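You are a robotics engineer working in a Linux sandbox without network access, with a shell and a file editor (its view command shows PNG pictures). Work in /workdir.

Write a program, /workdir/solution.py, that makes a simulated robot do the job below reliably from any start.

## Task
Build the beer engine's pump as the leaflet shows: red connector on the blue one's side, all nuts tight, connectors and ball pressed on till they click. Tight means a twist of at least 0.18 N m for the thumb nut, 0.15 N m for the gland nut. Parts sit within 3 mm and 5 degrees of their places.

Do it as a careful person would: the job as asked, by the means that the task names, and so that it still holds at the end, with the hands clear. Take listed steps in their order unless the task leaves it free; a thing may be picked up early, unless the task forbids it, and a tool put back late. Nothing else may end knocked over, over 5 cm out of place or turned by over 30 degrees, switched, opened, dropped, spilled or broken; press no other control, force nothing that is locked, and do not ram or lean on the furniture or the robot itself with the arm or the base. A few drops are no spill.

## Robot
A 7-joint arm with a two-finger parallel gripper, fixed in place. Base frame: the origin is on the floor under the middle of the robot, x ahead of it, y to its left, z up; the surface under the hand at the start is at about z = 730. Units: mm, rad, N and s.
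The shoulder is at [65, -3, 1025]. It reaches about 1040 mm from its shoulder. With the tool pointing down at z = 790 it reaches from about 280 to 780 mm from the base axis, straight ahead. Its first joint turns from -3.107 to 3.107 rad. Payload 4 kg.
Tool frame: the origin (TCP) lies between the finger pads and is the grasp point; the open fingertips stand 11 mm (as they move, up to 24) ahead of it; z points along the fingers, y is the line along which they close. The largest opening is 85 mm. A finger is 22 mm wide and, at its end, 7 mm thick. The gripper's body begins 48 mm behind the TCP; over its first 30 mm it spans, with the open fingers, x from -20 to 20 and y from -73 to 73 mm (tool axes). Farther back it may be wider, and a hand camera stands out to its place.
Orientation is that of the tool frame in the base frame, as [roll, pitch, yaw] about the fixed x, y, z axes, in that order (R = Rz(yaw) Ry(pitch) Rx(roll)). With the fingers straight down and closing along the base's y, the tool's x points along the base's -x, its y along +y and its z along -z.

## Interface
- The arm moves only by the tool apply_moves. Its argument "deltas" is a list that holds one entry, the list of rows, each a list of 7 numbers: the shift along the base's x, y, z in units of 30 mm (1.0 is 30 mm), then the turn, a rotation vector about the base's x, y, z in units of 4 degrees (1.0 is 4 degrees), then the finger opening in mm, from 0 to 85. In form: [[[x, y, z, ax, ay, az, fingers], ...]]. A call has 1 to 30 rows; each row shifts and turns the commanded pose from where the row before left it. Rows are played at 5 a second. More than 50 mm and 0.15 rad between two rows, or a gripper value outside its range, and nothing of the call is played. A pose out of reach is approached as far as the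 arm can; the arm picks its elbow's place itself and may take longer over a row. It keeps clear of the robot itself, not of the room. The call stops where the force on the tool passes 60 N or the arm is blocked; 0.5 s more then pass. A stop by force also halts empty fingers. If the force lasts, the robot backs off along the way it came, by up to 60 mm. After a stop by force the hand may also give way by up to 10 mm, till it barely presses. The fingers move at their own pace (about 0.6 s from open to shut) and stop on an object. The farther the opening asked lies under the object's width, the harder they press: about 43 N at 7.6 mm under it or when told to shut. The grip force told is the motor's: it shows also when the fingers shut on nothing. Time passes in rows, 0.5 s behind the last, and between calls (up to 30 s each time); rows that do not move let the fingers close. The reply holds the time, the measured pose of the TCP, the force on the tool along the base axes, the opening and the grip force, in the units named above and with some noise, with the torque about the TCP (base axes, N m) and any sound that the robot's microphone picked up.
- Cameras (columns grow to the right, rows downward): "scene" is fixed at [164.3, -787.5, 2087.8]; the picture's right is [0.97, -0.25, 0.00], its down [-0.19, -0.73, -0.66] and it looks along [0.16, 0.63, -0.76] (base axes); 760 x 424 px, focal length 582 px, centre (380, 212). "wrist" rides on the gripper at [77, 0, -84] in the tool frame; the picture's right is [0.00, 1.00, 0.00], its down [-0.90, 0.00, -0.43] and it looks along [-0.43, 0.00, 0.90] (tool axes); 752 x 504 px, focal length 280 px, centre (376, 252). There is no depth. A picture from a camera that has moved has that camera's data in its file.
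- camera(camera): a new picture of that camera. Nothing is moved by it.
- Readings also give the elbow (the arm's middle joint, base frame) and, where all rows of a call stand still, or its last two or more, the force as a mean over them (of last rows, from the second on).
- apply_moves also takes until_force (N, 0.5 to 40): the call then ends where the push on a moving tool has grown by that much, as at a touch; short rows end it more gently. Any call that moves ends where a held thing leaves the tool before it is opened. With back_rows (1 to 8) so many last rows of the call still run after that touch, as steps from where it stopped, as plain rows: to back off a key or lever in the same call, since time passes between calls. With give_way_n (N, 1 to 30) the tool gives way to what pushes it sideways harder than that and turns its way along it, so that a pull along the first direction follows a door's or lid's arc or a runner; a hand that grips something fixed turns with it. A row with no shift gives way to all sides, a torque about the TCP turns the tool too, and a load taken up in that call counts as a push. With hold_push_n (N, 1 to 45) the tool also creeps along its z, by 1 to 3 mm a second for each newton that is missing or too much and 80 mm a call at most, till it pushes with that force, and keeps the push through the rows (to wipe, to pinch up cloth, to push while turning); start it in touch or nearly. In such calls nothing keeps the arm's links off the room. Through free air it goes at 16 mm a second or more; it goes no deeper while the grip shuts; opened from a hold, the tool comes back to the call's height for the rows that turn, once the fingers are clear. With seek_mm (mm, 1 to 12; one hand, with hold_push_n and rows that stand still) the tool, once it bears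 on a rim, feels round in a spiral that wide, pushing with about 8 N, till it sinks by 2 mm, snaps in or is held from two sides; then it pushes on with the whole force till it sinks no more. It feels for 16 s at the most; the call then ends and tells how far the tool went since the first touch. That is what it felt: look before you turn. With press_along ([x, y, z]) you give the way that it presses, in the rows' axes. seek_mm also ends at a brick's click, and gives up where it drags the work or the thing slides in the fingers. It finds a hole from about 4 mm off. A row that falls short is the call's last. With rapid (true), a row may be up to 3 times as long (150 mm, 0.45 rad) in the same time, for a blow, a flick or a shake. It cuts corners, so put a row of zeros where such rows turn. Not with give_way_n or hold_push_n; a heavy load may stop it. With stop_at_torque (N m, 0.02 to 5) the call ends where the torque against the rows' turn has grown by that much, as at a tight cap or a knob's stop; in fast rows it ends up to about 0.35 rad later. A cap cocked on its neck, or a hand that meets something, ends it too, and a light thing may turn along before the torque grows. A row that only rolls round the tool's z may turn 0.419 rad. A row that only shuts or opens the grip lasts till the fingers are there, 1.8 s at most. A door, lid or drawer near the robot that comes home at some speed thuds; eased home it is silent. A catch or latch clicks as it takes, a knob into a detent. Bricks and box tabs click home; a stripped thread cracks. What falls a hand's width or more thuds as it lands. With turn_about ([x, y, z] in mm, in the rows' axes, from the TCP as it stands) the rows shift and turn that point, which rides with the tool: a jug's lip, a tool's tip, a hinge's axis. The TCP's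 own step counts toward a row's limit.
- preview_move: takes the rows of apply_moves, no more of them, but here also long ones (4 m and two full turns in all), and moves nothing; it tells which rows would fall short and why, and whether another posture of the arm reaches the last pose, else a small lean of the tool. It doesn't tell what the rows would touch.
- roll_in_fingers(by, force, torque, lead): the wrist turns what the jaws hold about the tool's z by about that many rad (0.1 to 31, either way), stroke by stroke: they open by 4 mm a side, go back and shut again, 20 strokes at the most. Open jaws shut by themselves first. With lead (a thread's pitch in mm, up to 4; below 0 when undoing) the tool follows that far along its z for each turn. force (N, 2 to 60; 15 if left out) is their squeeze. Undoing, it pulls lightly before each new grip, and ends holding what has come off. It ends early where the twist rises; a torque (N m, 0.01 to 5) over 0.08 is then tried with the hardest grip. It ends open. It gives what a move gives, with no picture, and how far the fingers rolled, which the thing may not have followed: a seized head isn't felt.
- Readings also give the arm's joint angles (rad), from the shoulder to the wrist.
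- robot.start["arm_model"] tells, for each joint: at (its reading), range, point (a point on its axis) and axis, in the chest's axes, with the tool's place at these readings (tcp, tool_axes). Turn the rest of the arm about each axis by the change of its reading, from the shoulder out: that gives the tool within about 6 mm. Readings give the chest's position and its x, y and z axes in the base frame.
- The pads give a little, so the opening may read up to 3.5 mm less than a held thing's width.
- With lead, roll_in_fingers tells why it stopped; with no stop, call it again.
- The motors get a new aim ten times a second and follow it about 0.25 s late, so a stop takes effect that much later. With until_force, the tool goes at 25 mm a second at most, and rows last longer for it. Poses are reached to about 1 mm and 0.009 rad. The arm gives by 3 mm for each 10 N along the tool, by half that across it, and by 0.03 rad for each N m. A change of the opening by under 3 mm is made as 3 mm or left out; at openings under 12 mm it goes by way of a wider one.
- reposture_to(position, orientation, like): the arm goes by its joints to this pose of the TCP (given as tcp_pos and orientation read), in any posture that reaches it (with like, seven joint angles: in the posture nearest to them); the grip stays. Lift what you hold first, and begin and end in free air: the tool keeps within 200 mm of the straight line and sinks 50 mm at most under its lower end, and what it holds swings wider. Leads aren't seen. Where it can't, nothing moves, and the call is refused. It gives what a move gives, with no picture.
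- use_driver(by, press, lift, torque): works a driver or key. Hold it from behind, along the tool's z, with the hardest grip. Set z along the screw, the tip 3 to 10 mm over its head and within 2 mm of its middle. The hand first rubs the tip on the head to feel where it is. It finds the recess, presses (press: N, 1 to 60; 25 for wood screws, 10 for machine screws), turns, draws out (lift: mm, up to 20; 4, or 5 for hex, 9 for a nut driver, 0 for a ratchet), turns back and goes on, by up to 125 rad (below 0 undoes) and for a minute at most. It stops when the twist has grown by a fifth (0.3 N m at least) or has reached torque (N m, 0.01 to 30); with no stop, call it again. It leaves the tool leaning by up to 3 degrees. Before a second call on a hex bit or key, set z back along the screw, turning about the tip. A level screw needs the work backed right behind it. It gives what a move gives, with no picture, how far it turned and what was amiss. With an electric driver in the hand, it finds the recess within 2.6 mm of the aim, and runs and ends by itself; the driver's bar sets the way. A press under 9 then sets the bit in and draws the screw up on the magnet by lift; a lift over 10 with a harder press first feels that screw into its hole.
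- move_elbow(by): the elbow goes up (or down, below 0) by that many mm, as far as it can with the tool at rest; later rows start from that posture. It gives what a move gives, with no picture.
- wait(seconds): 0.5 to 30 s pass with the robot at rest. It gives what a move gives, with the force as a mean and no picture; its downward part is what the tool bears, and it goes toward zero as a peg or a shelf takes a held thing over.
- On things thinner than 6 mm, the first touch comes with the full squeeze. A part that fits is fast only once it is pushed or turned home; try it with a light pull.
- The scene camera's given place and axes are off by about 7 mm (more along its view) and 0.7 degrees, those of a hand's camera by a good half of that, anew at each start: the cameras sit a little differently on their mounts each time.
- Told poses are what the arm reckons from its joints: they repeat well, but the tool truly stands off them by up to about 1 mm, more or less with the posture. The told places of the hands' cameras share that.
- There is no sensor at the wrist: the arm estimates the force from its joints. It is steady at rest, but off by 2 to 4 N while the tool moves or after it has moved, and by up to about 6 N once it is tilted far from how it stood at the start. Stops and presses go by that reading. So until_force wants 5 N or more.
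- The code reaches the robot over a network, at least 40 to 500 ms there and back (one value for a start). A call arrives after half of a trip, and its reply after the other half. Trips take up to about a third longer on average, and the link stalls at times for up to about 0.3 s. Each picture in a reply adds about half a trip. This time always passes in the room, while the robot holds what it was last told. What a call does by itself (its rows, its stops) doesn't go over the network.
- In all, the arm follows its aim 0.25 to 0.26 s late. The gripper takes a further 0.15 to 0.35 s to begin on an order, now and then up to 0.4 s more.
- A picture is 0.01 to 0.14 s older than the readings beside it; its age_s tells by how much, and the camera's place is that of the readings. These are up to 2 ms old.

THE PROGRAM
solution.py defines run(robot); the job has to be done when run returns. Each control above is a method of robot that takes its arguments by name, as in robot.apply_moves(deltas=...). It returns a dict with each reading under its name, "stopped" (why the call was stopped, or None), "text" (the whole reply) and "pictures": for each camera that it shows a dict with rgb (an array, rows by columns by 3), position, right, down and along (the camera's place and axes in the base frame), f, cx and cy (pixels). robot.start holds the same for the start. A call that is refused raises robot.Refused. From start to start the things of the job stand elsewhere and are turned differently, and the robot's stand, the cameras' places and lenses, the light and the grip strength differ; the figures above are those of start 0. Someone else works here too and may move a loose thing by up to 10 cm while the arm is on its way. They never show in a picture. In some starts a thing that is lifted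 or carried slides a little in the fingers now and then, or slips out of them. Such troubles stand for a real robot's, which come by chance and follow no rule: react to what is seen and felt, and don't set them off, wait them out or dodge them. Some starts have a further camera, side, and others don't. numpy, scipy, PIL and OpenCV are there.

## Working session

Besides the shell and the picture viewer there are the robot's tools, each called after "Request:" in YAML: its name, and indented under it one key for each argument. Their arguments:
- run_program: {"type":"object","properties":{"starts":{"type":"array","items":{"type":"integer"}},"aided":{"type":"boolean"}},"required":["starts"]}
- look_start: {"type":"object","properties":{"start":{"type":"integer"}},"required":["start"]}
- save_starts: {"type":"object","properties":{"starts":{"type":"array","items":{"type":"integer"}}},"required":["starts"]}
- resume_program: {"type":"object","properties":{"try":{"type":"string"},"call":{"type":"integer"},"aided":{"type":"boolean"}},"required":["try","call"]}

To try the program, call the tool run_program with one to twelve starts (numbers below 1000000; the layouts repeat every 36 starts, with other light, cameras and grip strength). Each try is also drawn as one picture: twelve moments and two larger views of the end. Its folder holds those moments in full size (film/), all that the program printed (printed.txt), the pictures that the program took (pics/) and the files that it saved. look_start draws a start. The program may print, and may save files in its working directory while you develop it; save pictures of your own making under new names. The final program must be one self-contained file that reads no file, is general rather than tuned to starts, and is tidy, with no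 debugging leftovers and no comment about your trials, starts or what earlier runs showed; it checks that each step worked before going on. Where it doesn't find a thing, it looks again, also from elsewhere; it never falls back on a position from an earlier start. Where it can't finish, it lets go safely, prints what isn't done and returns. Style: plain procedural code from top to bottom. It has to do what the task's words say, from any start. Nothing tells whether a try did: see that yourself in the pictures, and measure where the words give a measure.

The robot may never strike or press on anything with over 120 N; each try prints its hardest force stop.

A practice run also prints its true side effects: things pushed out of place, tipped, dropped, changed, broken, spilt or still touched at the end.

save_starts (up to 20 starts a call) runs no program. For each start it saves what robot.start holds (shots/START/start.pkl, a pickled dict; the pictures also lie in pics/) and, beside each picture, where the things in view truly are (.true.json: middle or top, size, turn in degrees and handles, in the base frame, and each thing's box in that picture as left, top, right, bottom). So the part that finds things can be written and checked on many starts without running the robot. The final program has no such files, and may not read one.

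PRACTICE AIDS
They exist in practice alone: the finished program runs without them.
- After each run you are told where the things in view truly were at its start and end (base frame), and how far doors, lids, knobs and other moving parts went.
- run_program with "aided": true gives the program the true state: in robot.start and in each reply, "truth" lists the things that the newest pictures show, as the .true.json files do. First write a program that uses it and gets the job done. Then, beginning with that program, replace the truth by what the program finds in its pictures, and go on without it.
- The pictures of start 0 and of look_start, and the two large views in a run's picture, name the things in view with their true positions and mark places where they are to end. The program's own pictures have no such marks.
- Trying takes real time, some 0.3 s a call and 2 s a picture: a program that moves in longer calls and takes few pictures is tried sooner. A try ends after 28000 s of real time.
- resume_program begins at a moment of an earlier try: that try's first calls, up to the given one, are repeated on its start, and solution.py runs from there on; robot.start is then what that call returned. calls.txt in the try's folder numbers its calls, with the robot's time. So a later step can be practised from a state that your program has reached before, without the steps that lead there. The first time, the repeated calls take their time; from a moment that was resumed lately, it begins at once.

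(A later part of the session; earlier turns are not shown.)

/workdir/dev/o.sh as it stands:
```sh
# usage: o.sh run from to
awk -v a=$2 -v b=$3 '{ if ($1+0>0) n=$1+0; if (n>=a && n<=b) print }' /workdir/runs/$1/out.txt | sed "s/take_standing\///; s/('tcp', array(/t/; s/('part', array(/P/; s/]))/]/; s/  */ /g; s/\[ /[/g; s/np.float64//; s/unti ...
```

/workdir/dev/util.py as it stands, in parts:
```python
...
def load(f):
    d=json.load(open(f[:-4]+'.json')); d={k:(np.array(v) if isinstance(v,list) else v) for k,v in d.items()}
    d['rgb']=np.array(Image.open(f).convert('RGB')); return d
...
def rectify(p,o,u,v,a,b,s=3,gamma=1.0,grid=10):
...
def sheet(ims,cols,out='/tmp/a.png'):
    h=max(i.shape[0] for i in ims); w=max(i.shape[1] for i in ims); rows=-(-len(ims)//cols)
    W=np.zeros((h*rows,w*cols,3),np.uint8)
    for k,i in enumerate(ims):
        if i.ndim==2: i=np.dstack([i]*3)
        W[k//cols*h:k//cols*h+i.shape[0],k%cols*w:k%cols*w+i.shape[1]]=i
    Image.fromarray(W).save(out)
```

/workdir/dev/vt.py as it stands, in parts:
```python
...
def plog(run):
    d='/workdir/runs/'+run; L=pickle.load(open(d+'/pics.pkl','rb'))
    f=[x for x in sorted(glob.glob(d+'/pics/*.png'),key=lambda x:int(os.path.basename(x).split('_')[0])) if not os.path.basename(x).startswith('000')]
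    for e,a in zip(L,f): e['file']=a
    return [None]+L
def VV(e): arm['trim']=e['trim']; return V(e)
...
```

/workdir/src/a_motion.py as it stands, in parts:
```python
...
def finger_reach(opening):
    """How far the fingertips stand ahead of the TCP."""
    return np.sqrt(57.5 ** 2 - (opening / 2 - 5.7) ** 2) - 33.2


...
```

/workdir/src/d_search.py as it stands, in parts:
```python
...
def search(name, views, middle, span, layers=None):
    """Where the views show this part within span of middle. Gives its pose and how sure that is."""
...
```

Request:
run_program:
  starts: [108,110,117,120,121,132,137,141]
  aided: true

```text
start 108: the program ran to its end; ended at 196 s after 133 calls; force stops 0; side effects: none; picture: runs/018_start108/film.png
truly, at the start (base frame, mm): pump base middle [454.0, 313.0, 808.0], turned -45.0 degrees; foot valve middle [163.0, 487.0, 743.0], turned 89.0 degrees; bottom seal middle [322.0, 201.0, 734.0], turned 8.0 degrees; pump barrel middle [240.0, 554.0, 777.0], turned -149.0 degrees; piston middle [326.0, 431.0, 810.0], turned 6.0 degrees; flap valve middle [7.0, 503.0, 736.0], turned -142.0 degrees; top seal middle [233.0, 381.0, 734.0], turned -171.0 degrees; top block middle [661.0, 226.0, 747.0], turned -14.0 degrees; gland seal middle [827.0, 154.0, 734.0], turned -123.0 degrees; thumb nut middle [374.0, 118.0, 737.0], turned 51.0 degrees; thumb nut middle [538.0, 190.0, 737.0], turned 18.0 degrees; thumb nut middle [634.0, 41.0, 737.0], turned -98.0 degrees; thumb nut middle [541.0, 59.0, 737.0], turned 58.0 degrees; gland nut middle [565.0, -24.0, 741.0], turned -83.0 degrees; rod ball middle [590.0, 108.0, 739.0], turned -22.0 degrees; inlet connector middle [470.0, 67.0, 739.0], turned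 133.0 degrees
truly, at the end (base frame, mm): pump base middle [454.0, 313.0, 808.0], turned -45.0 degrees; foot valve middle [467.0, 326.0, 769.0], turned 56.0 degrees; bottom seal middle [321.0, 202.0, 734.0], turned 6.0 degrees; pump barrel middle [240.0, 554.0, 777.0], turned -149.0 degrees; piston middle [326.0, 431.0, 810.0], turned 6.0 degrees; flap valve middle [7.0, 503.0, 736.0], turned -142.0 degrees; top seal middle [233.0, 381.0, 734.0], turned -171.0 degrees; top block middle [661.0, 226.0, 747.0], turned -14.0 degrees; gland seal middle [827.0, 154.0, 734.0], turned -123.0 degrees; thumb nut middle [374.0, 118.0, 737.0], turned 51.0 degrees; thumb nut middle [538.0, 190.0, 737.0], turned 18.0 degrees; thumb nut middle [634.0, 41.0, 737.0], turned -98.0 degrees; thumb nut middle [541.0, 59.0, 737.0], turned 58.0 degrees; gland nut middle [565.0, -24.0, 741.0], turned -83.0 degrees; rod ball middle [590.0, 108.0, 739.0], turned -22.0 degrees; inlet connector middle [470.0, 67.0, 739.0], turned 133.0 degrees
1 fitted; squeeze 49; bottom seal@88: it slipped out of the fingers; bottom seal@103: it slipped out of the fingers; bottom seal@131: it slipped out of the fingers

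start 110: the program ran to its end; ended at 223 s after 163 calls; force stops 0; side effects: none; picture: runs/018_start110/film.png
truly, at the start (base frame, mm): pump base middle [519.0, 467.0, 808.0], turned 26.0 degrees; foot valve middle [432.0, 378.0, 743.0], turned 25.0 degrees; bottom seal middle [267.0, 421.0, 734.0], turned 83.0 degrees; pump barrel middle [244.0, 683.0, 777.0], turned 98.0 degrees; piston middle [277.0, 544.0, 810.0], turned -99.0 degrees; flap valve middle [394.0, 609.0, 736.0], turned 34.0 degrees; top seal middle [148.0, 523.0, 734.0], turned -171.0 degrees; top block middle [632.0, 301.0, 747.0], turned 144.0 degrees; gland seal middle [596.0, 159.0, 734.0], turned -30.0 degrees; thumb nut middle [825.0, 92.0, 737.0], turned 142.0 degrees; thumb nut middle [802.0, 6.0, 737.0], turned -155.0 degrees; thumb nut middle [453.0, 199.0, 737.0], turned 139.0 degrees; thumb nut middle [638.0, 71.0, 737.0], turned 165.0 degrees; gland nut middle [391.0, 340.0, 741.0], turned 81.0 degrees; rod ball middle [439.0, 149.0, 739.0], turned -152.0 degrees; inlet connector middle [731.0, 150.0, 739.0], turned 122.0 degrees
truly, at the end (base frame, mm): pump base middle [507.0, 449.0, 808.0], turned 30.0 degrees; foot valve middle [498.0, 464.0, 769.0], turned -23.0 degrees; bottom seal middle [265.0, 420.0, 734.0], turned 84.0 degrees; pump barrel middle [244.0, 683.0, 777.0], turned 98.0 degrees; piston middle [277.0, 544.0, 810.0], turned -99.0 degrees; flap valve middle [394.0, 609.0, 736.0], turned 34.0 degrees; top seal middle [148.0, 523.0, 734.0], turned -171.0 degrees; top block middle [632.0, 301.0, 747.0], turned 144.0 degrees; gland seal middle [596.0, 159.0, 734.0], turned -30.0 degrees; thumb nut middle [825.0, 92.0, 737.0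], turned 142.0 degrees; thumb nut middle [802.0, 6.0, 737.0], turned -155.0 degrees; thumb nut middle [453.0, 199.0, 737.0], turned 139.0 degrees; thumb nut middle [638.0, 71.0, 737.0], turned 165.0 degrees; gland nut middle [391.0, 340.0, 741.0], turned 81.0 degrees; rod ball middle [439.0, 149.0, 739.0], turned -152.0 degrees; inlet connector middle [731.0, 150.0, 739.0], turned 122.0 degrees
1 fitted; squeeze 49; bottom seal@129: it slipped out of the fingers; bottom seal@144: it slipped out of the fingers; bottom seal@161: it slipped out of the fingers

start 117: the program ran to its end; ended at 605 s after 385 calls; force stops 0; side effects: none; picture: runs/018_start117/film.png
truly, at the start (base frame, mm): pump base middle [423.0, -79.0, 808.0], turned 102.0 degrees; foot valve middle [624.0, 239.0, 743.0], turned -37.0 degrees; bottom seal middle [408.0, 185.0, 734.0], turned -180.0 degrees; pump barrel middle [640.0, 59.0, 777.0], turned -104.0 degrees; piston middle [575.0, -56.0, 810.0], turned -45.0 degrees; flap valve middle [541.0, 53.0, 736.0], turned 176.0 degrees; top seal middle [345.0, 357.0, 734.0], turned -121.0 degrees; top block middle [647.0, -191.0, 747.0], turned 179.0 degrees; gland seal middle [415.0, 61.0, 734.0], turned -137.0 degrees; thumb nut middle [426.0, -226.0, 737.0], turned 138.0 degrees; thumb nut middle [563.0, -151.0, 737.0], turned 174.0 degrees; thumb nut middle [622.0, -445.0, 737.0], turned 161.0 degrees; thumb nut middle [328.0, -237.0, 737.0], turned 145.0 degrees; gland nut middle [420.0, -383.0, 741.0], turned 70.0 degrees; rod ball middle [600.0, -385.0, 739.0], turned 49.0 degrees; inlet connector middle [309.0, -291.0, 739.0], turned -115.0 degrees
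truly, at the end (base frame, mm): pump base middle [423.0, -79.0, 808.0], turned 102.0 degrees; bottom seal middle [406.0, -83.0, 760.0], turned 151.0 degrees; pump barrel middle [406.0, -83.0, 811.0], turned -101.0 degrees; piston middle [405.0, -83.0, 851.0], turned -52.0 degrees; flap valve middle [405.0, -83.0, 799.0], turned 148.0 degrees; top seal middle [406.0, -81.0, 861.0], turned -155.0 degrees; top block middle [647.0, -191.0, 747.0], turned 179.0 degrees; gland seal middle [415.0, 61.0, 734.0], turned -137.0 degrees; thumb nut middle [426.0, -226.0, 737.0], turned 138.0 degrees; thumb nut middle [563.0, -151.0, 737.0], turned 174.0 degrees; thumb nut middle [622.0, -445.0, 737.0], turned 161.0 degrees; thumb nut middle [328.0, -237.0, 737.0], turned 145.0 degrees; gland nut middle [420.0, -383.0, 741.0], turned 70.0 degrees; rod ball middle [600.0, -385.0, 739.0], turned 49.0 degrees; inlet connector middle [309.0, -291.0, 739.0], turned -115.0 degrees; outlet connector middle [525.0, -333.0, 739.0], turned -136.0 degrees
5 fitted; squeeze 40; flap valve@173 heard: thud | stopped in row 7: the held thing left the tool; flap valve@174: it slipped out of the fingers; flap valve@263: it does not go on; flap valve@297 heard: thud; top seal@324: it slipped out of the fingers; top seal@354: it is not to be found; top seal@383: it is not to be found

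start 120: the program ran to its end; ended at 390 s after 262 calls; force stops 0; side effects: none; picture: runs/018_start120/film.png
truly, at the start (base frame, mm): pump base middle [371.0, 462.0, 808.0], turned -129.0 degrees; foot valve middle [-10.0, 620.0, 743.0], turned -110.0 degrees; bottom seal middle [333.0, 744.0, 734.0], turned -124.0 degrees; pump barrel middle [272.0, 621.0, 777.0], turned -124.0 degrees; piston middle [158.0, 774.0, 810.0], turned -36.0 degrees; flap valve middle [109.0, 659.0, 736.0], turned 165.0 degrees; top seal middle [181.0, 488.0, 734.0], turned 72.0 degrees; top block middle [599.0, 385.0, 747.0], turned -163.0 degrees; gland seal middle [689.0, 229.0, 734.0], turned 31.0 degrees; thumb nut middle [211.0, 413.0, 737.0], turned 112.0 degrees; thumb nut middle [379.0, 227.0, 737.0], turned 12.0 degrees; thumb nut middle [244.0, 289.0, 737.0], turned -46.0 degrees; thumb nut middle [619.0, 144.0, 737.0], turned 18.0 degrees; gland nut middle [286.0, 341.0, 741.0], turned 141.0 degrees; rod ball middle [512.0, 210.0, 739.0], turned -118.0 degrees; inlet connector middle [350.0, 306.0, 739.0], turned 24.0 degrees
truly, at the end (base frame, mm): pump base middle [371.0, 462.0, 808.0], turned -129.0 degrees; bottom seal middle [385.0, 451.0, 760.0], turned -127.0 degrees; pump barrel middle [384.0, 451.0, 811.0], turned -143.0 degrees; piston middle [385.0, 451.0, 851.0], turned -65.0 degrees; flap valve middle [385.0, 451.0, 799.0], turned 125.0 degrees; top seal middle [180.0, 488.0, 734.0], turned 69.0 degrees; top block middle [599.0, 385.0, 747.0], turned -163.0 degrees; gland seal middle [689.0, 229.0, 734.0], turned 31.0 degrees; thumb nut middle [211.0, 413.0, 737.0], turned 112.0 degrees; thumb nut middle [379.0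, 227.0, 737.0], turned 12.0 degrees; thumb nut middle [244.0, 289.0, 737.0], turned -46.0 degrees; thumb nut middle [619.0, 144.0, 737.0], turned 18.0 degrees; gland nut middle [286.0, 341.0, 741.0], turned 141.0 degrees; rod ball middle [512.0, 210.0, 739.0], turned -118.0 degrees; inlet connector middle [350.0, 306.0, 739.0], turned 24.0 degrees; outlet connector middle [570.0, 252.0, 739.0], turned 59.0 degrees
5 fitted; squeeze 45; flap valve@214 heard: thud; top seal@232: it slipped out of the fingers; top seal@247: it slipped out of the fingers; top seal@260: it slipped out of the fingers

start 121: the program ran to its end; ended at 177 s after 137 calls; force stops 0; side effects: none; picture: runs/018_start121/film.png
truly, at the start (base frame, mm): pump base middle [353.0, 294.0, 808.0], turned -46.0 degrees; foot valve middle [498.0, 595.0, 743.0], turned -128.0 degrees; bottom seal middle [140.0, 463.0, 734.0], turned 146.0 degrees; pump barrel middle [410.0, 432.0, 777.0], turned 20.0 degrees; piston middle [374.0, 504.0, 810.0], turned 154.0 degrees; flap valve middle [278.0, 391.0, 736.0], turned 128.0 degrees; top seal middle [29.0, 642.0, 734.0], turned 36.0 degrees; top block middle [550.0, 324.0, 747.0], turned -137.0 degrees; gland seal middle [636.0, 115.0, 734.0], turned -40.0 degrees; thumb nut middle [609.0, 533.0, 737.0], turned 101.0 degrees; thumb nut middle [530.0, 153.0, 737.0], turned 158.0 degrees; thumb nut middle [439.0, 213.0, 737.0], turned 54.0 degrees; thumb nut middle [700.0, 300.0, 737.0], turned 157.0 degrees; gland nut middle [642.0, 9.0, 741.0], turned 37.0 degrees; rod ball middle [616.0, 385.0, 739.0], turned -27.0 degrees; inlet connector middle [464.0, 109.0, 739.0], turned -51.0 degrees
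truly, at the end (base frame, mm): pump base middle [353.0, 294.0, 808.0], turned -46.0 degrees; foot valve middle [366.0, 307.0, 769.0], turned -133.0 degrees; bottom seal middle [139.0, 464.0, 734.0], turned 145.0 degrees; pump barrel middle [410.0, 432.0, 777.0], turned 20.0 degrees; piston middle [374.0, 504.0, 810.0], turned 154.0 degrees; flap valve middle [278.0, 391.0, 736.0], turned 128.0 degrees; top seal middle [29.0, 642.0, 734.0], turned 36.0 degrees; top block middle [550.0, 324.0, 747.0], turned -137.0 degrees; thumb nut middle [609.0, 533.0, 737.0], turned 101.0 degrees; thumb nut middle [530.0, 153.0, 737.0], turned 158.0 degrees; thumb nut middle [439.0, 213.0, 737.0], turned 54.0 degrees; thumb nut middle [700.0, 300.0, 737.0], turned 157.0 degrees; gland nut middle [642.0, 9.0, 741.0], turned 37.0 degrees; rod ball middle [616.0, 385.0, 739.0], turned -27.0 degrees; inlet connector middle [464.0, 109.0, 739.0], turned -51.0 degrees; outlet connector middle [672.0, 225.0, 739.0], turned 132.0 degrees
1 fitted; squeeze 49; bottom seal@107: it slipped out of the fingers; bottom seal@122: it slipped out of the fingers; bottom seal@135: it slipped out of the fingers

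start 132: the program ran to its end; ended at 214 s after 146 calls; force stops 0; side effects: none; picture: runs/018_start132/film.png
truly, at the start (base frame, mm): pump base middle [578.0, -122.0, 808.0], turned -92.0 degrees; foot valve middle [533.0, 304.0, 743.0], turned 109.0 degrees; bottom seal middle [320.0, 375.0, 734.0], turned -119.0 degrees; pump barrel middle [491.0, 130.0, 777.0], turned -128.0 degrees; piston middle [468.0, 307.0, 810.0], turned -135.0 degrees; flap valve middle [436.0, 25.0, 736.0], turned -123.0 degrees; top seal middle [398.0, 145.0, 734.0], turned -72.0 degrees; top block middle [600.0, -300.0, 747.0], turned 84.0 degrees; gland seal middle [346.0, -305.0, 734.0], turned 117.0 degrees; thumb nut middle [447.0, -40.0, 737.0], turned 139.0 degrees; thumb nut middle [491.0, -427.0, 737.0], turned 75.0 degrees; thumb nut middle [443.0, -239.0, 737.0], turned -56.0 degrees; thumb nut middle [539.0, -440.0, 737.0], turned -113.0 degrees; gland nut middle [516.0, 52.0, 741.0], turned -66.0 degrees; rod ball middle [368.0, -110.0, 739.0], turned -55.0 degrees; inlet connector middle [644.0, -420.0, 739.0], turned 105.0 degrees
truly, at the end (base frame, mm): pump base middle [578.0, -122.0, 808.0], turned -92.0 degrees; foot valve middle [596.0, -123.0, 769.0], turned 76.0 degrees; bottom seal middle [591.0, -134.0, 770.0], turned 162.0 degrees; pump barrel middle [491.0, 130.0, 777.0], turned -128.0 degrees; piston middle [468.0, 307.0, 810.0], turned -135.0 degrees; flap valve middle [436.0, 25.0, 736.0], turned -123.0 degrees; top seal middle [398.0, 145.0, 734.0], turned -72.0 degrees; top block middle [600.0, -300.0, 747.0], turned 84.0 degrees; gland seal middle [346.0, -305.0, 734.0], turned 117.0 degrees; thumb nut middle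 [447.0, -40.0, 737.0], turned 139.0 degrees; thumb nut middle [491.0, -427.0, 737.0], turned 75.0 degrees; thumb nut middle [443.0, -239.0, 737.0], turned -56.0 degrees; thumb nut middle [539.0, -440.0, 737.0], turned -113.0 degrees; gland nut middle [516.0, 52.0, 741.0], turned -66.0 degrees; rod ball middle [368.0, -110.0, 739.0], turned -55.0 degrees; inlet connector middle [644.0, -420.0, 739.0], turned 105.0 degrees
1 fitted; squeeze 40; bottom seal@73 stopped in row 1: the held thing left the tool; the commande; bottom seal@85: it slipped out of the fingers; bottom seal@115: it is not to be found; bottom seal@144: it is not to be found

start 137: the program ran to its end; ended at 155 s after 122 calls; force stops 0; side effects: none; picture: runs/018_start137/film.png
truly, at the start (base frame, mm): pump base middle [432.0, 413.0, 808.0], turned 126.0 degrees; foot valve middle [154.0, 379.0, 743.0], turned -173.0 degrees; bottom seal middle [99.0, 466.0, 734.0], turned -90.0 degrees; pump barrel middle [297.0, 317.0, 777.0], turned -56.0 degrees; piston middle [130.0, 700.0, 810.0], turned 28.0 degrees; flap valve middle [376.0, 668.0, 736.0], turned 69.0 degrees; top seal middle [217.0, 530.0, 734.0], turned -29.0 degrees; top block middle [609.0, 241.0, 747.0], turned -126.0 degrees; gland seal middle [272.0, 254.0, 734.0], turned 142.0 degrees; thumb nut middle [447.0, 98.0, 737.0], turned -32.0 degrees; thumb nut middle [315.0, 235.0, 737.0], turned 27.0 degrees; thumb nut middle [738.0, 53.0, 737.0], turned 79.0 degrees; thumb nut middle [686.0, 298.0, 737.0], turned 59.0 degrees; gland nut middle [679.0, 158.0, 741.0], turned 27.0 degrees; rod ball middle [518.0, 173.0, 739.0], turned -153.0 degrees; inlet connector middle [541.0, 116.0, 739.0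], turned -154.0 degrees
truly, at the end (base frame, mm): pump base middle [432.0, 413.0, 808.0], turned 126.0 degrees; foot valve middle [418.0, 402.0, 769.0], turned 143.0 degrees; bottom seal middle [128.0, 424.0, 734.0], turned -88.0 degrees; pump barrel middle [297.0, 317.0, 777.0], turned -56.0 degrees; piston middle [130.0, 700.0, 810.0], turned 28.0 degrees; top seal middle [217.0, 530.0, 734.0], turned -29.0 degrees; top block middle [609.0, 241.0, 747.0], turned -126.0 degrees; gland seal middle [272.0, 254.0, 734.0], turned 142.0 degrees; thumb nut middle [447.0, 98.0, 737.0], turned -32.0 degrees; thumb nut middle [315.0, 235.0, 737.0], turned 27.0 degrees; thumb nut middle [738.0, 53.0, 737.0], turned 79.0 degrees; gland nut middle [679.0, 158.0, 741.0], turned 27.0 degrees; rod ball middle [518.0, 173.0, 739.0], turned -153.0 degrees; inlet connector middle [541.0, 116.0, 739.0], turned -154.0 degrees; outlet connector middle [421.0, 250.0, 739.0], turned 57.0 degrees
1 fitted; squeeze 49; bottom seal@93: it slipped out of the fingers; bottom seal@108: it slipped out of the fingers; bottom seal@120: it slipped out of the fingers

start 141: the program ran to its end; ended at 234 s after 148 calls; force stops 0; side effects: none; picture: runs/018_start141/film.png
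truly, at the start (base frame, mm): pump base middle [494.0, 66.0, 808.0], turned 93.0 degrees; foot valve middle [503.0, -76.0, 743.0], turned -48.0 degrees; bottom seal middle [461.0, 421.0, 734.0], turned -103.0 degrees; pump barrel middle [385.0, 285.0, 777.0], turned 42.0 degrees; piston middle [639.0, 194.0, 810.0], turned 37.0 degrees; flap valve middle [556.0, 318.0, 736.0], turned -109.0 degrees; top seal middle [666.0, 287.0, 734.0], turned 148.0 degrees; top block middle [614.0, -154.0, 747.0], turned 93.0 degrees; gland seal middle [501.0, -450.0, 734.0], turned 53.0 degrees; thumb nut middle [288.0, -102.0, 737.0], turned -41.0 degrees; thumb nut middle [469.0, -218.0, 737.0], turned 127.0 degrees; thumb nut middle [324.0, -219.0, 737.0], turned 178.0 degrees; thumb nut middle [521.0, -328.0, 737.0], turned 108.0 degrees; gland nut middle [626.0, -460.0, 741.0], turned 137.0 degrees; rod ball middle [593.0, -269.0, 739.0], turned 66.0 degrees; inlet connector middle [406.0, -136.0, 739.0], turned -68.0 degrees
truly, at the end (base frame, mm): pump base middle [494.0, 66.0, 808.0], turned 93.0 degrees; foot valve middle [477.0, 65.0, 769.0], turned -34.0 degrees; bottom seal middle [477.0, 61.0, 769.0], turned -144.0 degrees; pump barrel middle [385.0, 285.0, 777.0], turned 42.0 degrees; piston middle [639.0, 194.0, 810.0], turned 37.0 degrees; flap valve middle [556.0, 318.0, 736.0], turned -109.0 degrees; top seal middle [666.0, 287.0, 734.0], turned 148.0 degrees; top block middle [614.0, -154.0, 747.0], turned 93.0 degrees; gland seal middle [501.0, -450.0, 734.0], turned 53.0 degrees; thumb nut middle [288.0, -102.0, 737.0], turned -41.0 degrees; thumb nut middle [469.0, -218.0, 737.0], turned 127.0 degrees; thumb nut middle [324.0, -219.0, 737.0],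 turned 178.0 degrees; thumb nut middle [521.0, -328.0, 737.0], turned 108.0 degrees; gland nut middle [626.0, -460.0, 741.0], turned 137.0 degrees; rod ball middle [593.0, -269.0, 739.0], turned 66.0 degrees; inlet connector middle [406.0, -136.0, 739.0], turned -68.0 degrees
1 fitted; squeeze 40; bottom seal@86: it slipped out of the fingers; bottom seal@116: it is not to be found; bottom seal@146: it is not to be found
```

```bash
cd /workdir; for r in 108:72:90 141:70:88 120:85:118 132:66:86 117:90:112; do IFS=: read s a b <<< $r; echo "--- $s"; bash dev/o.sh 018_start$s $a $b 150 | grep "set_grip\|pause\| P\[\|check_hold\|measure b\|sight" | sed 's/q \[[^]]*\]//; s/F \[[^]]*\]//'; done
```

```text
--- 108
 82 137s take/set_grip t[322.3, 200.3, 752.7]  w 47.2 2.4  
 83 139s take/pause wait t[322.3, 200.3, 752.6]  w 47.2 1.6  
 84 140s take P[-14. , -189.98, 19.6 ]  w 47.2 1.2  
 > check_hold bottom seal [-0.14 0. 22.6 ] [0. 0. -1.] [0.52, 0.57]
 86 144s bring/travel P[-0.51, -0.29, 184.8 ]  w 50.0 0.0  
 87 145s bring/travel P[-0.06, -0.78, 165.1 ]  w 50.0 0.1  
--- 141
 73 126s take/set_grip t[460.3, 422. , 756. ]  w 38.7 3.5  
 74 128s take/pause wait t[460.3, 422. , 756. ]  w 38.7 4.3  
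 75 129s take P[356.78, -6.45, 18.1 ]  w 38.7 3.9  
 > check_hold bottom seal [-0.75 0. 26. ] [0. 0. -1.] [0.45, 0.51]
 77 134s bring/travel P[0.24, 0.12, 182.9 ]  w 38.7 3.0  
 78 135s bring/travel P[-0.09, 0.68, 164.31]  w 38.7 4.7  
 > check_hold bottom seal [-0.75 0. 26. ] [0. 0. -1.] [0.51, 0.58]
 > sight bottom seal [-0. -1.08] 0.79
 80 141s bring/hold_at uf=10 P[-0.3 , -0.91, 64.11]  w 38.7 3.6  
 > check_hold bottom seal [-0.75 0. 26. ] [0. 0. -1.] [0.47, 0.52]
 > sight bottom seal [0.15 -0.76] 0.82
 82 143s feel_in/hold_at uf=10 P[-0.19, -1.25, 45.6 ]  w 40.4 0.5  
 84 146s feel_in/lower uf=7 P[0.43, -0.64, 45.2 ]  w 40.4 0.1  stopped in row 3: the force on the tool changed
 85 147s feel_in P[-0.12, -1.16, 49.1 ]  w 40.4 0.0  
--- 120
 85 146s move_aside/set_down/travel P[193.96, 439.77, 19.7 ]  w 43.5 1.8  
 86 147s move_aside/set_down uf=8 P[193.64, 440.15, 4.6 ]  w 43.5 1.9  
 87 149s move_aside/set_down uf=6 P[193.42, 440.1 , -0.7 ]  w 44.0 2.2  
 88 150s move_aside/set_down/let_go/set_grip t[598.5, 21.2, 756.5]  w 74.8 0.2  
 97 160s take/set_grip t[600. , 21.5, 753.7]  w 45.6 2.2  
 98 162s take/pause wait t[599.9, 21.5, 753.5]  w 45.6 2.0  
 99 163s take P[193.77, 438.63, 19.8 ]  w 45.2 1.1  
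 > check_hold bottom seal [-0.52 0. 23.5 ] [-0. 0. -1.] [0.44, 0.55]
 101 168s bring/travel P[0.61, 0.68, 184.5 ]  w 45.2 1.5  
 102 169s bring/travel P[0.3 , 0.19, 164.7 ]  w 45.2 1.3  
 > check_hold bottom seal [-0.52 0. 23.5 ] [-0. 0. -1.] [0.46, 0.5]
 > sight bottom seal [-0.65 0.01] 0.67
 104 174s bring/hold_at uf=10 P[-0.17, 0.45, 63.5 ]  w 45.2 1.7  
 > check_hold bottom seal [-0.52 0. 23.5 ] [-0. 0. -1.] [0.37, 0.58]
 > sight bottom seal [-0.75 0.12] 0.83
 109 179s feel_in/hold_at uf=10 P[-0.13, 1.42, 43.9 ]  w 54.4 27.4  
 113 184s feel_in/lower uf=7 P[-0.45, 0.47, 24.3 ]  w 57.6 36.8  
 114 186s let_go/set_grip t[385.5, 451.4, 776.6]  w 67.7 0.0  
--- 132
 73 121s take/set_grip t[320.9, 375.4, 755.8]  w 39.7 4.3  stopped in row 1: the held thing left the tool; the c
 74 122s take/pause wait t[320.8, 375.3, 755.8]  w 39.7 3.7  
 75 123s take P[-487.26, -293.13, 20. ]  w 39.7 3.8  
 > check_hold bottom seal [-0.41 0. 25.8 ] [0. 0. -1.] [0.51, 0.55]
 77 129s bring/travel P[0.91, -0.23, 184.4 ]  w 39.7 3.8  
 78 130s bring/travel P[-0.05, -0.42, 165.3 ]  w 39.7 3.6  
 > check_hold bottom seal [-0.41 0. 25.8 ] [0. 0. -1.] [0.44, 0.49]
 > sight bottom seal [-0.29 0.67] 0.66
 80 135s bring/hold_at uf=10 P[-0.07, 0.28, 64.3 ]  w 39.7 3.1  
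 > check_hold bottom seal [-0.41 0. 25.8 ] [0. 0. -1.] [0.44, 0.49]
 > sight bottom seal [-0.4 0.37] 0.64
 82 136s feel_in/hold_at uf=10 P[-0.27, 0.02, 45. ]  w 49.1 40.0  
 83 138s feel_in/lower uf=7 P[0.29, 0.96, 34.4 ]  w 42.1 1.9  stopped in row 6: the force on the tool changed 
 84 140s feel_in P[-0.19, 0.25, 38.9 ]  w 40.0 0.0  
--- 117
 90 164s bring/hold_at uf=10 P[-0.55, -1.34, 63.8 ]  w 41.2 3.2  
 > check_hold bottom seal [-0.08 0. 23.9 ] [0. 0. -1.] [0.41, 0.5]
 > sight bottom seal [0.05 0.05] 0.66
 92 166s feel_in/hold_at uf=10 P[0.9 , -0.33, 44.6 ]  w 53.3 37.8  
 95 171s feel_in/lower uf=7 P[-0.65, -0.31, 23.5 ]  w 57.2 39.7  
 96 173s let_go/set_grip t[406. , -82.9, 777.4]  w 67.1 0.0  
 > measure bottom seal (([-0.18, -0.02, 24.03]), (0.04171333458650159)) 0.87
 112 199s take/set_grip t[640.3, 58.9, 816.2]  w 50.8 39.8  
```

```bash
cd /workdir; cat > dev/t14.py <<'E'
from vt import *
from util import rectify
ims=[]
for run,i in (('017_start86',44),('017_start86',53),('017_start103',21)):
    e=plog(run)[i]; v=VV(e); pic=dict(rgb=load(e['file'])['rgb'],position=v['eye'],right=v['axes'][:,0],down=v['axes'][:,1],along=v['axes'][:,2],f=v['f'],cx=v['centre'][0],cy=v['centre'][1])
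    t=finger_reach(e['w']); o=e['p']+e['R']@[11,e['w']/2,t]
    ims.append(rectify(pic,o,e['R'][:,1],-e['R'][:,2],(-10,40),(-10,60),8,0.5,5)); print(e['w'])
sheet(ims,3)
E
python3 dev/t14.py; grep -n -i "seal" runs/015_start10/out.txt runs/013_start*/out.txt | cut -c1-250 | head -30; bash dev/o.sh 018_start117 305 325 150 | grep "set_grip\|pause\| P\[\|check_hold\|measure b\|sight" | sed 's/q \[[^]]*\]//'
```

```text
50.7
35.9
15.6
runs/015_start10/out.txt:4:['bottom seal', 'flap valve', 'gland nut', 'gland seal', 'inlet connector', 'outlet connector', 'piston', 'pump barrel', 'rod ball', 'thumb nut 1', 'thumb nut 2', 'thumb nut 3', 'thumb nut 4', 'top block']
runs/015_start10/out.txt:7:gland seal grip gap 7  t=491 [ 32.5 121.3  26. ] aim-p [-0.3  0.   0.2] F [1.5, 0.9, -0.2] M [-0.44, 0.26, 0.1] w 18.0 3.3 q3 0.26 q7 -0.93 
runs/015_start10/out.txt:9:  carry gland seal (np.float64(7.118646061569057), 7.204026879513519, np.float64(6.1086523819801535))
runs/015_start10/out.txt:11:   TRUE gland seal [0.2 0.5] z [213. 222.] size [20.0, 20.0, 9.0] tilt 1 yaw rel 8 base [502.  -39.5] 19
runs/015_start10/out.txt:12:   TRUE gland seal [-2.4 -0.8] z [203. 213.] size [20.0, 20.0, 9.0] tilt 1 yaw rel 8 base [502.  -39.5] 19
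runs/015_start10/out.txt:15:   TRUE gland seal [-1.4 -1.1] z [158. 168.] size [20.0, 20.0, 9.0] tilt 0 yaw rel 8 base [502.  -39.5] 19
runs/015_start10/out.txt:16:   TRUE gland seal [-1.4 -1.1] z [158. 168.] size [20.0, 20.0, 9.0] tilt 0 yaw rel 8 base [502.  -39.5] 19
runs/013_start10/out.txt:6:['bottom seal', 'flap valve', 'foot valve', 'gland nut', 'gland seal', 'inlet connector', 'piston', 'pump barrel', 'rod ball', 'thumb nut 1', 'thumb nut 2', 'thumb nut 3', 'thumb nut 4', 'top block', 'top seal']
runs/013_start10/out.txt:17:bottom seal grip gap 50 t=64 [-158.6  182.9   27.1] aim-p [ 0.2 -1.2 -0.1] F [0.9, 1.8, 0.6] M [-0.5, 0.09, 0.05] w 8.8 43.5 q3 -0.10 q7 -0.32 ['mean force: [0.63, 1.62, 0.89]', "joints allow a turn about the tool's z of: 
runs/013_start10/out.txt:19:  carry bottom seal (np.float64(-0.4344999850807789), -0.013735319946885038, np.float64(0.33161255787892263))
runs/013_start10/out.txt:21:   TRUE bottom seal [0.8 2.4] z [168. 176.] size [58.0, 58.0, 8.0] tilt 0 yaw rel 32 base [502.  -39.5] 19
runs/013_start10/out.txt:22:   TRUE bottom seal [0.5 1.4] z [45. 53.] size [58.0, 58.0, 8.0] tilt 0 yaw rel 33 base [502.  -39.5] 19
runs/013_start10/out.txt:25:   TRUE bottom seal [-0.1 -0.5] z [23. 51.] size [58.0, 58.0, 8.0] tilt 14 yaw rel 32 base [502.  -39.5] 19
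runs/013_start10/out.txt:26:   TRUE bottom seal [-0.1 -0.5] z [23. 51.] size [58.0, 58.0, 8.0] tilt 14 yaw rel 32 base [502.  -39.5] 19
runs/013_start10/out.txt:64:top seal grip gap 33   t=192 [-83.4 421.7  28.3] aim-p [ 0.1 -0.1  1.4] F [2.0, 0.6, 2.8] M [-0.48, 0.13, 0.13] w 7.6 42.9 q3 -0.08 q7 0.07 ['mean force: [1.49, 0.86, 1.9]', "joints allow a turn about the tool's z of: [5.2
runs/013_start10/out.txt:66:  carry top seal (np.float64(-3.253982794258047), -2.990297761803643, np.float64(0.17453292519943295))
runs/013_start10/out.txt:68:   TRUE top seal [-4.5  2.1] z [215. 225.] size [60.0, 60.0, 9.0] tilt 1 yaw rel 151 base [502.  -39.5] 19
runs/013_start10/out.txt:69:   TRUE top seal [-3.9  0.8] z [132. 143.] size [60.0, 60.0, 9.0] tilt 1 yaw rel 151 base [502.  -39.5] 19
runs/013_start10/out.txt:72:   TRUE top seal [-3.9  0.8] z [119. 142.] size [60.0, 60.0, 9.0] tilt 11 yaw rel 152 base [502.  -39.5] 19
runs/013_start10/out.txt:73:   TRUE top seal [-3.9  0.8] z [119. 142.] size [60.0, 60.0, 9.0] tilt 11 yaw rel 152 base [502.  -39.5] 19
runs/013_start3/out.txt:6:['bottom seal', 'flap valve', 'foot valve', 'gland nut', 'gland seal', 'inlet connector', 'piston', 'pump barrel', 'rod ball', 'thumb nut 1', 'thumb nut 2', 'thumb nut 3', 'thumb nut 4', 'top block', 'top seal']
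runs/013_start3/out.txt:17:bottom seal grip gap 50 t=64 [-176.9  217.5   26.5] aim-p [-0.   0.2  0. ] F [-1.7, -0.3, 2.1] M [0.11, -0.29, -0.06] w 9.2 41.8 q3 -0.11 q7 -0.28 ['mean force: [-1.84, -0.46, 2.14]', "joints allow a turn about the tool's z
runs/013_start3/out.txt:19:  carry bottom seal (np.float64(-0.07320784992519735), -0.013735319946956981, np.float64(-0.15707963267948966))
runs/013_start3/out.txt:21:   TRUE bottom seal [-1.   0.6] z [169. 177.] size [58.0, 58.0, 8.0] tilt 0 yaw rel 210 base [508.3 -43.9] -99
runs/013_start3/out.txt:22:   TRUE bottom seal [-1.   0.6] z [46. 54.] size [58.0, 58.0, 8.0] tilt 0 yaw rel 210 base [508.3 -43.9] -99
runs/013_start3/out.txt:25:   TRUE bottom seal [ 0.3 -1.2] z [26. 34.] size [58.0, 58.0, 8.0] tilt 0 yaw rel 215 base [508.3 -43.9] -99
runs/013_start3/out.txt:26:   TRUE bottom seal [ 0.3 -1.2] z [26. 34.] size [58.0, 58.0, 8.0] tilt 0 yaw rel 215 base [508.3 -43.9] -99
runs/013_start3/out.txt:58:FETCH top seal 717.2893418976752 0.2 (np.float64(12.0), np.float64(47.45185336092459), np.float64(0.5748556425673587))
runs/013_start3/out.txt:59:top seal grip gap 47   t=182 [139.3 455.6  29.5] aim-p [-0.9  0.2  1.2] F [-2.0, -0.2, 1.3] M [-0.02, -0.27, -0.13] w 9.2 42.0 q3 -0.09 q7 -0.10 ['mean force: [-0.82, -0.1, 1.55]', "joints allow a turn about the tool's z of
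runs/013_start3/out.txt:62:   staged [602.05 358.72 730.  ] {'name': 'top seal', 'centre': [600.0, 358.0, 734.0], 'size': [60.0, 60.0, 9.0], 'yaw': -179.0, 'tilt': 0, 'foot_top_z': [730.0, 739.0]}
 317 500s take/set_grip t[343.4, 354.3, 757.5] F [-2.8 -0.9 1.8] w 41.2 1.7  
 318 502s take/pause wait t[343.3, 354.2, 757.2] F [-2.9 -1.6 3. ] w 41.2 1.3  
 319 503s take P[441.46, -36.9 , 20.1 ] F [0.5 -0.9 -0.2] w 41.2 1.2  
 > check_hold top seal [-8.53 -0. 26.1 ] [0.43 0. -0.9 ] [0.47, 0.52]
 321 509s bring/travel P[-0.02, -0.1 , 214.89] F [0.1 -0.2 -0.2] w 41.2 1.2  
 > check_hold top seal [-8.53 -0. 26.1 ] [0.43 0. -0.9 ] [0.38, 0.45]
 > sight top seal [-0.07 -0.34] 0.85
 323 513s bring/hold_at uf=10 P[-0.38, -0.3 , 151.59] F [0.3 -0.1 1.7] w 40.9 0.1  
```

View /tmp/a.png

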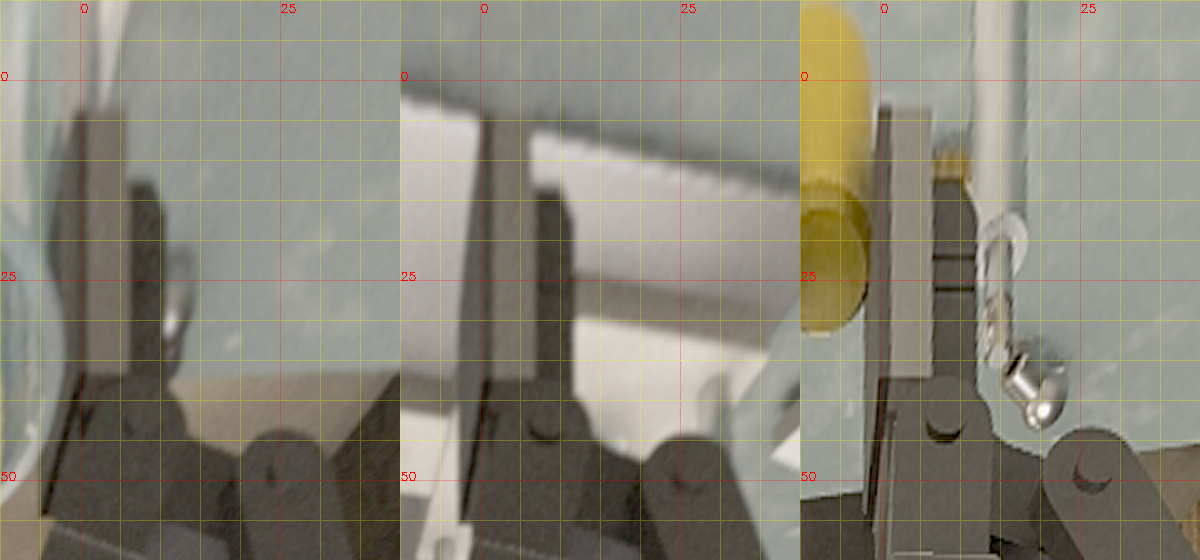

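```bash
cd /workdir; cat > dev/p.py <<'E'
from vt import *
for i,e in enumerate(plog(sys.argv[1])):
    if e and re.search(sys.argv[2],e['tag']): print(i,end=',')
print()
E
for s in 117 120; do python3 dev/p.py 018_start$s 'bottom seal:measure';  python3 dev/p.py 018_start$s 'flap valve:measure'; done; python3 dev/p.py 018_start117 'top seal:.*bring|top seal:.*feel'; grep -h "> measure" runs/018*/out.txt | sed 's/array//; s/np.float64//' | cut -c1-100
```

```text
30,31,
63,64,
33,34,
56,57,
69,70,
    > measure foot valve (([-0.27,  0.3 , 24.79]), (0.007751893329305941)) 0.86
    > measure foot valve (([-0.36,  0.44, 25.58]), (0.020031033030469114)) 0.91
    > measure foot valve (([-0.21,  0.12, 24.97]), (0.011323506015523508)) 0.88
    > measure bottom seal (([-0.18, -0.02, 24.03]), (0.04171333458650159)) 0.87
    > measure barrel (([-0.57, -0.84, 33.42]), (0.0030155185348577393)) 0.81
    > measure piston (([-0.66, -1.83, 40.14]), (0.0018026229479061941)) 0.72
    > measure flap valve (([-0.73, -1.43, 90.37]), (0.015260272845309954)) 0.46
    > measure foot valve (([ 0.08, -0.55, 23.49]), (0.004961555494342221)) 0.73
    > measure bottom seal (([-0.87,  0.43, 24.99]), (0.0214034201796964)) 0.86
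    > measure barrel (([-0.26, -0.04, 33.93]), (0.004556103300035401)) 0.72
    > measure piston (([-0.42,  0.09, 40.38]), (0.0007066281842394779)) 0.67
    > measure flap valve (([-0.1 ,  0.16, 75.9 ]), (0.024521468891779193)) 0.46
    > measure foot valve (([-0.12,  0.41, 24.44]), (0.010730399250798337)) 0.86
    > measure foot valve (([-0.24,  0.26, 24.39]), (0.002376943453521312)) 0.86
    > measure foot valve (([-0.36, -0.02, 25.27]), (0.011314442248700226)) 0.78
    > measure foot valve (([ 0.54, -0.06, 25.85]), (0.009928190152614933)) 0.86
```

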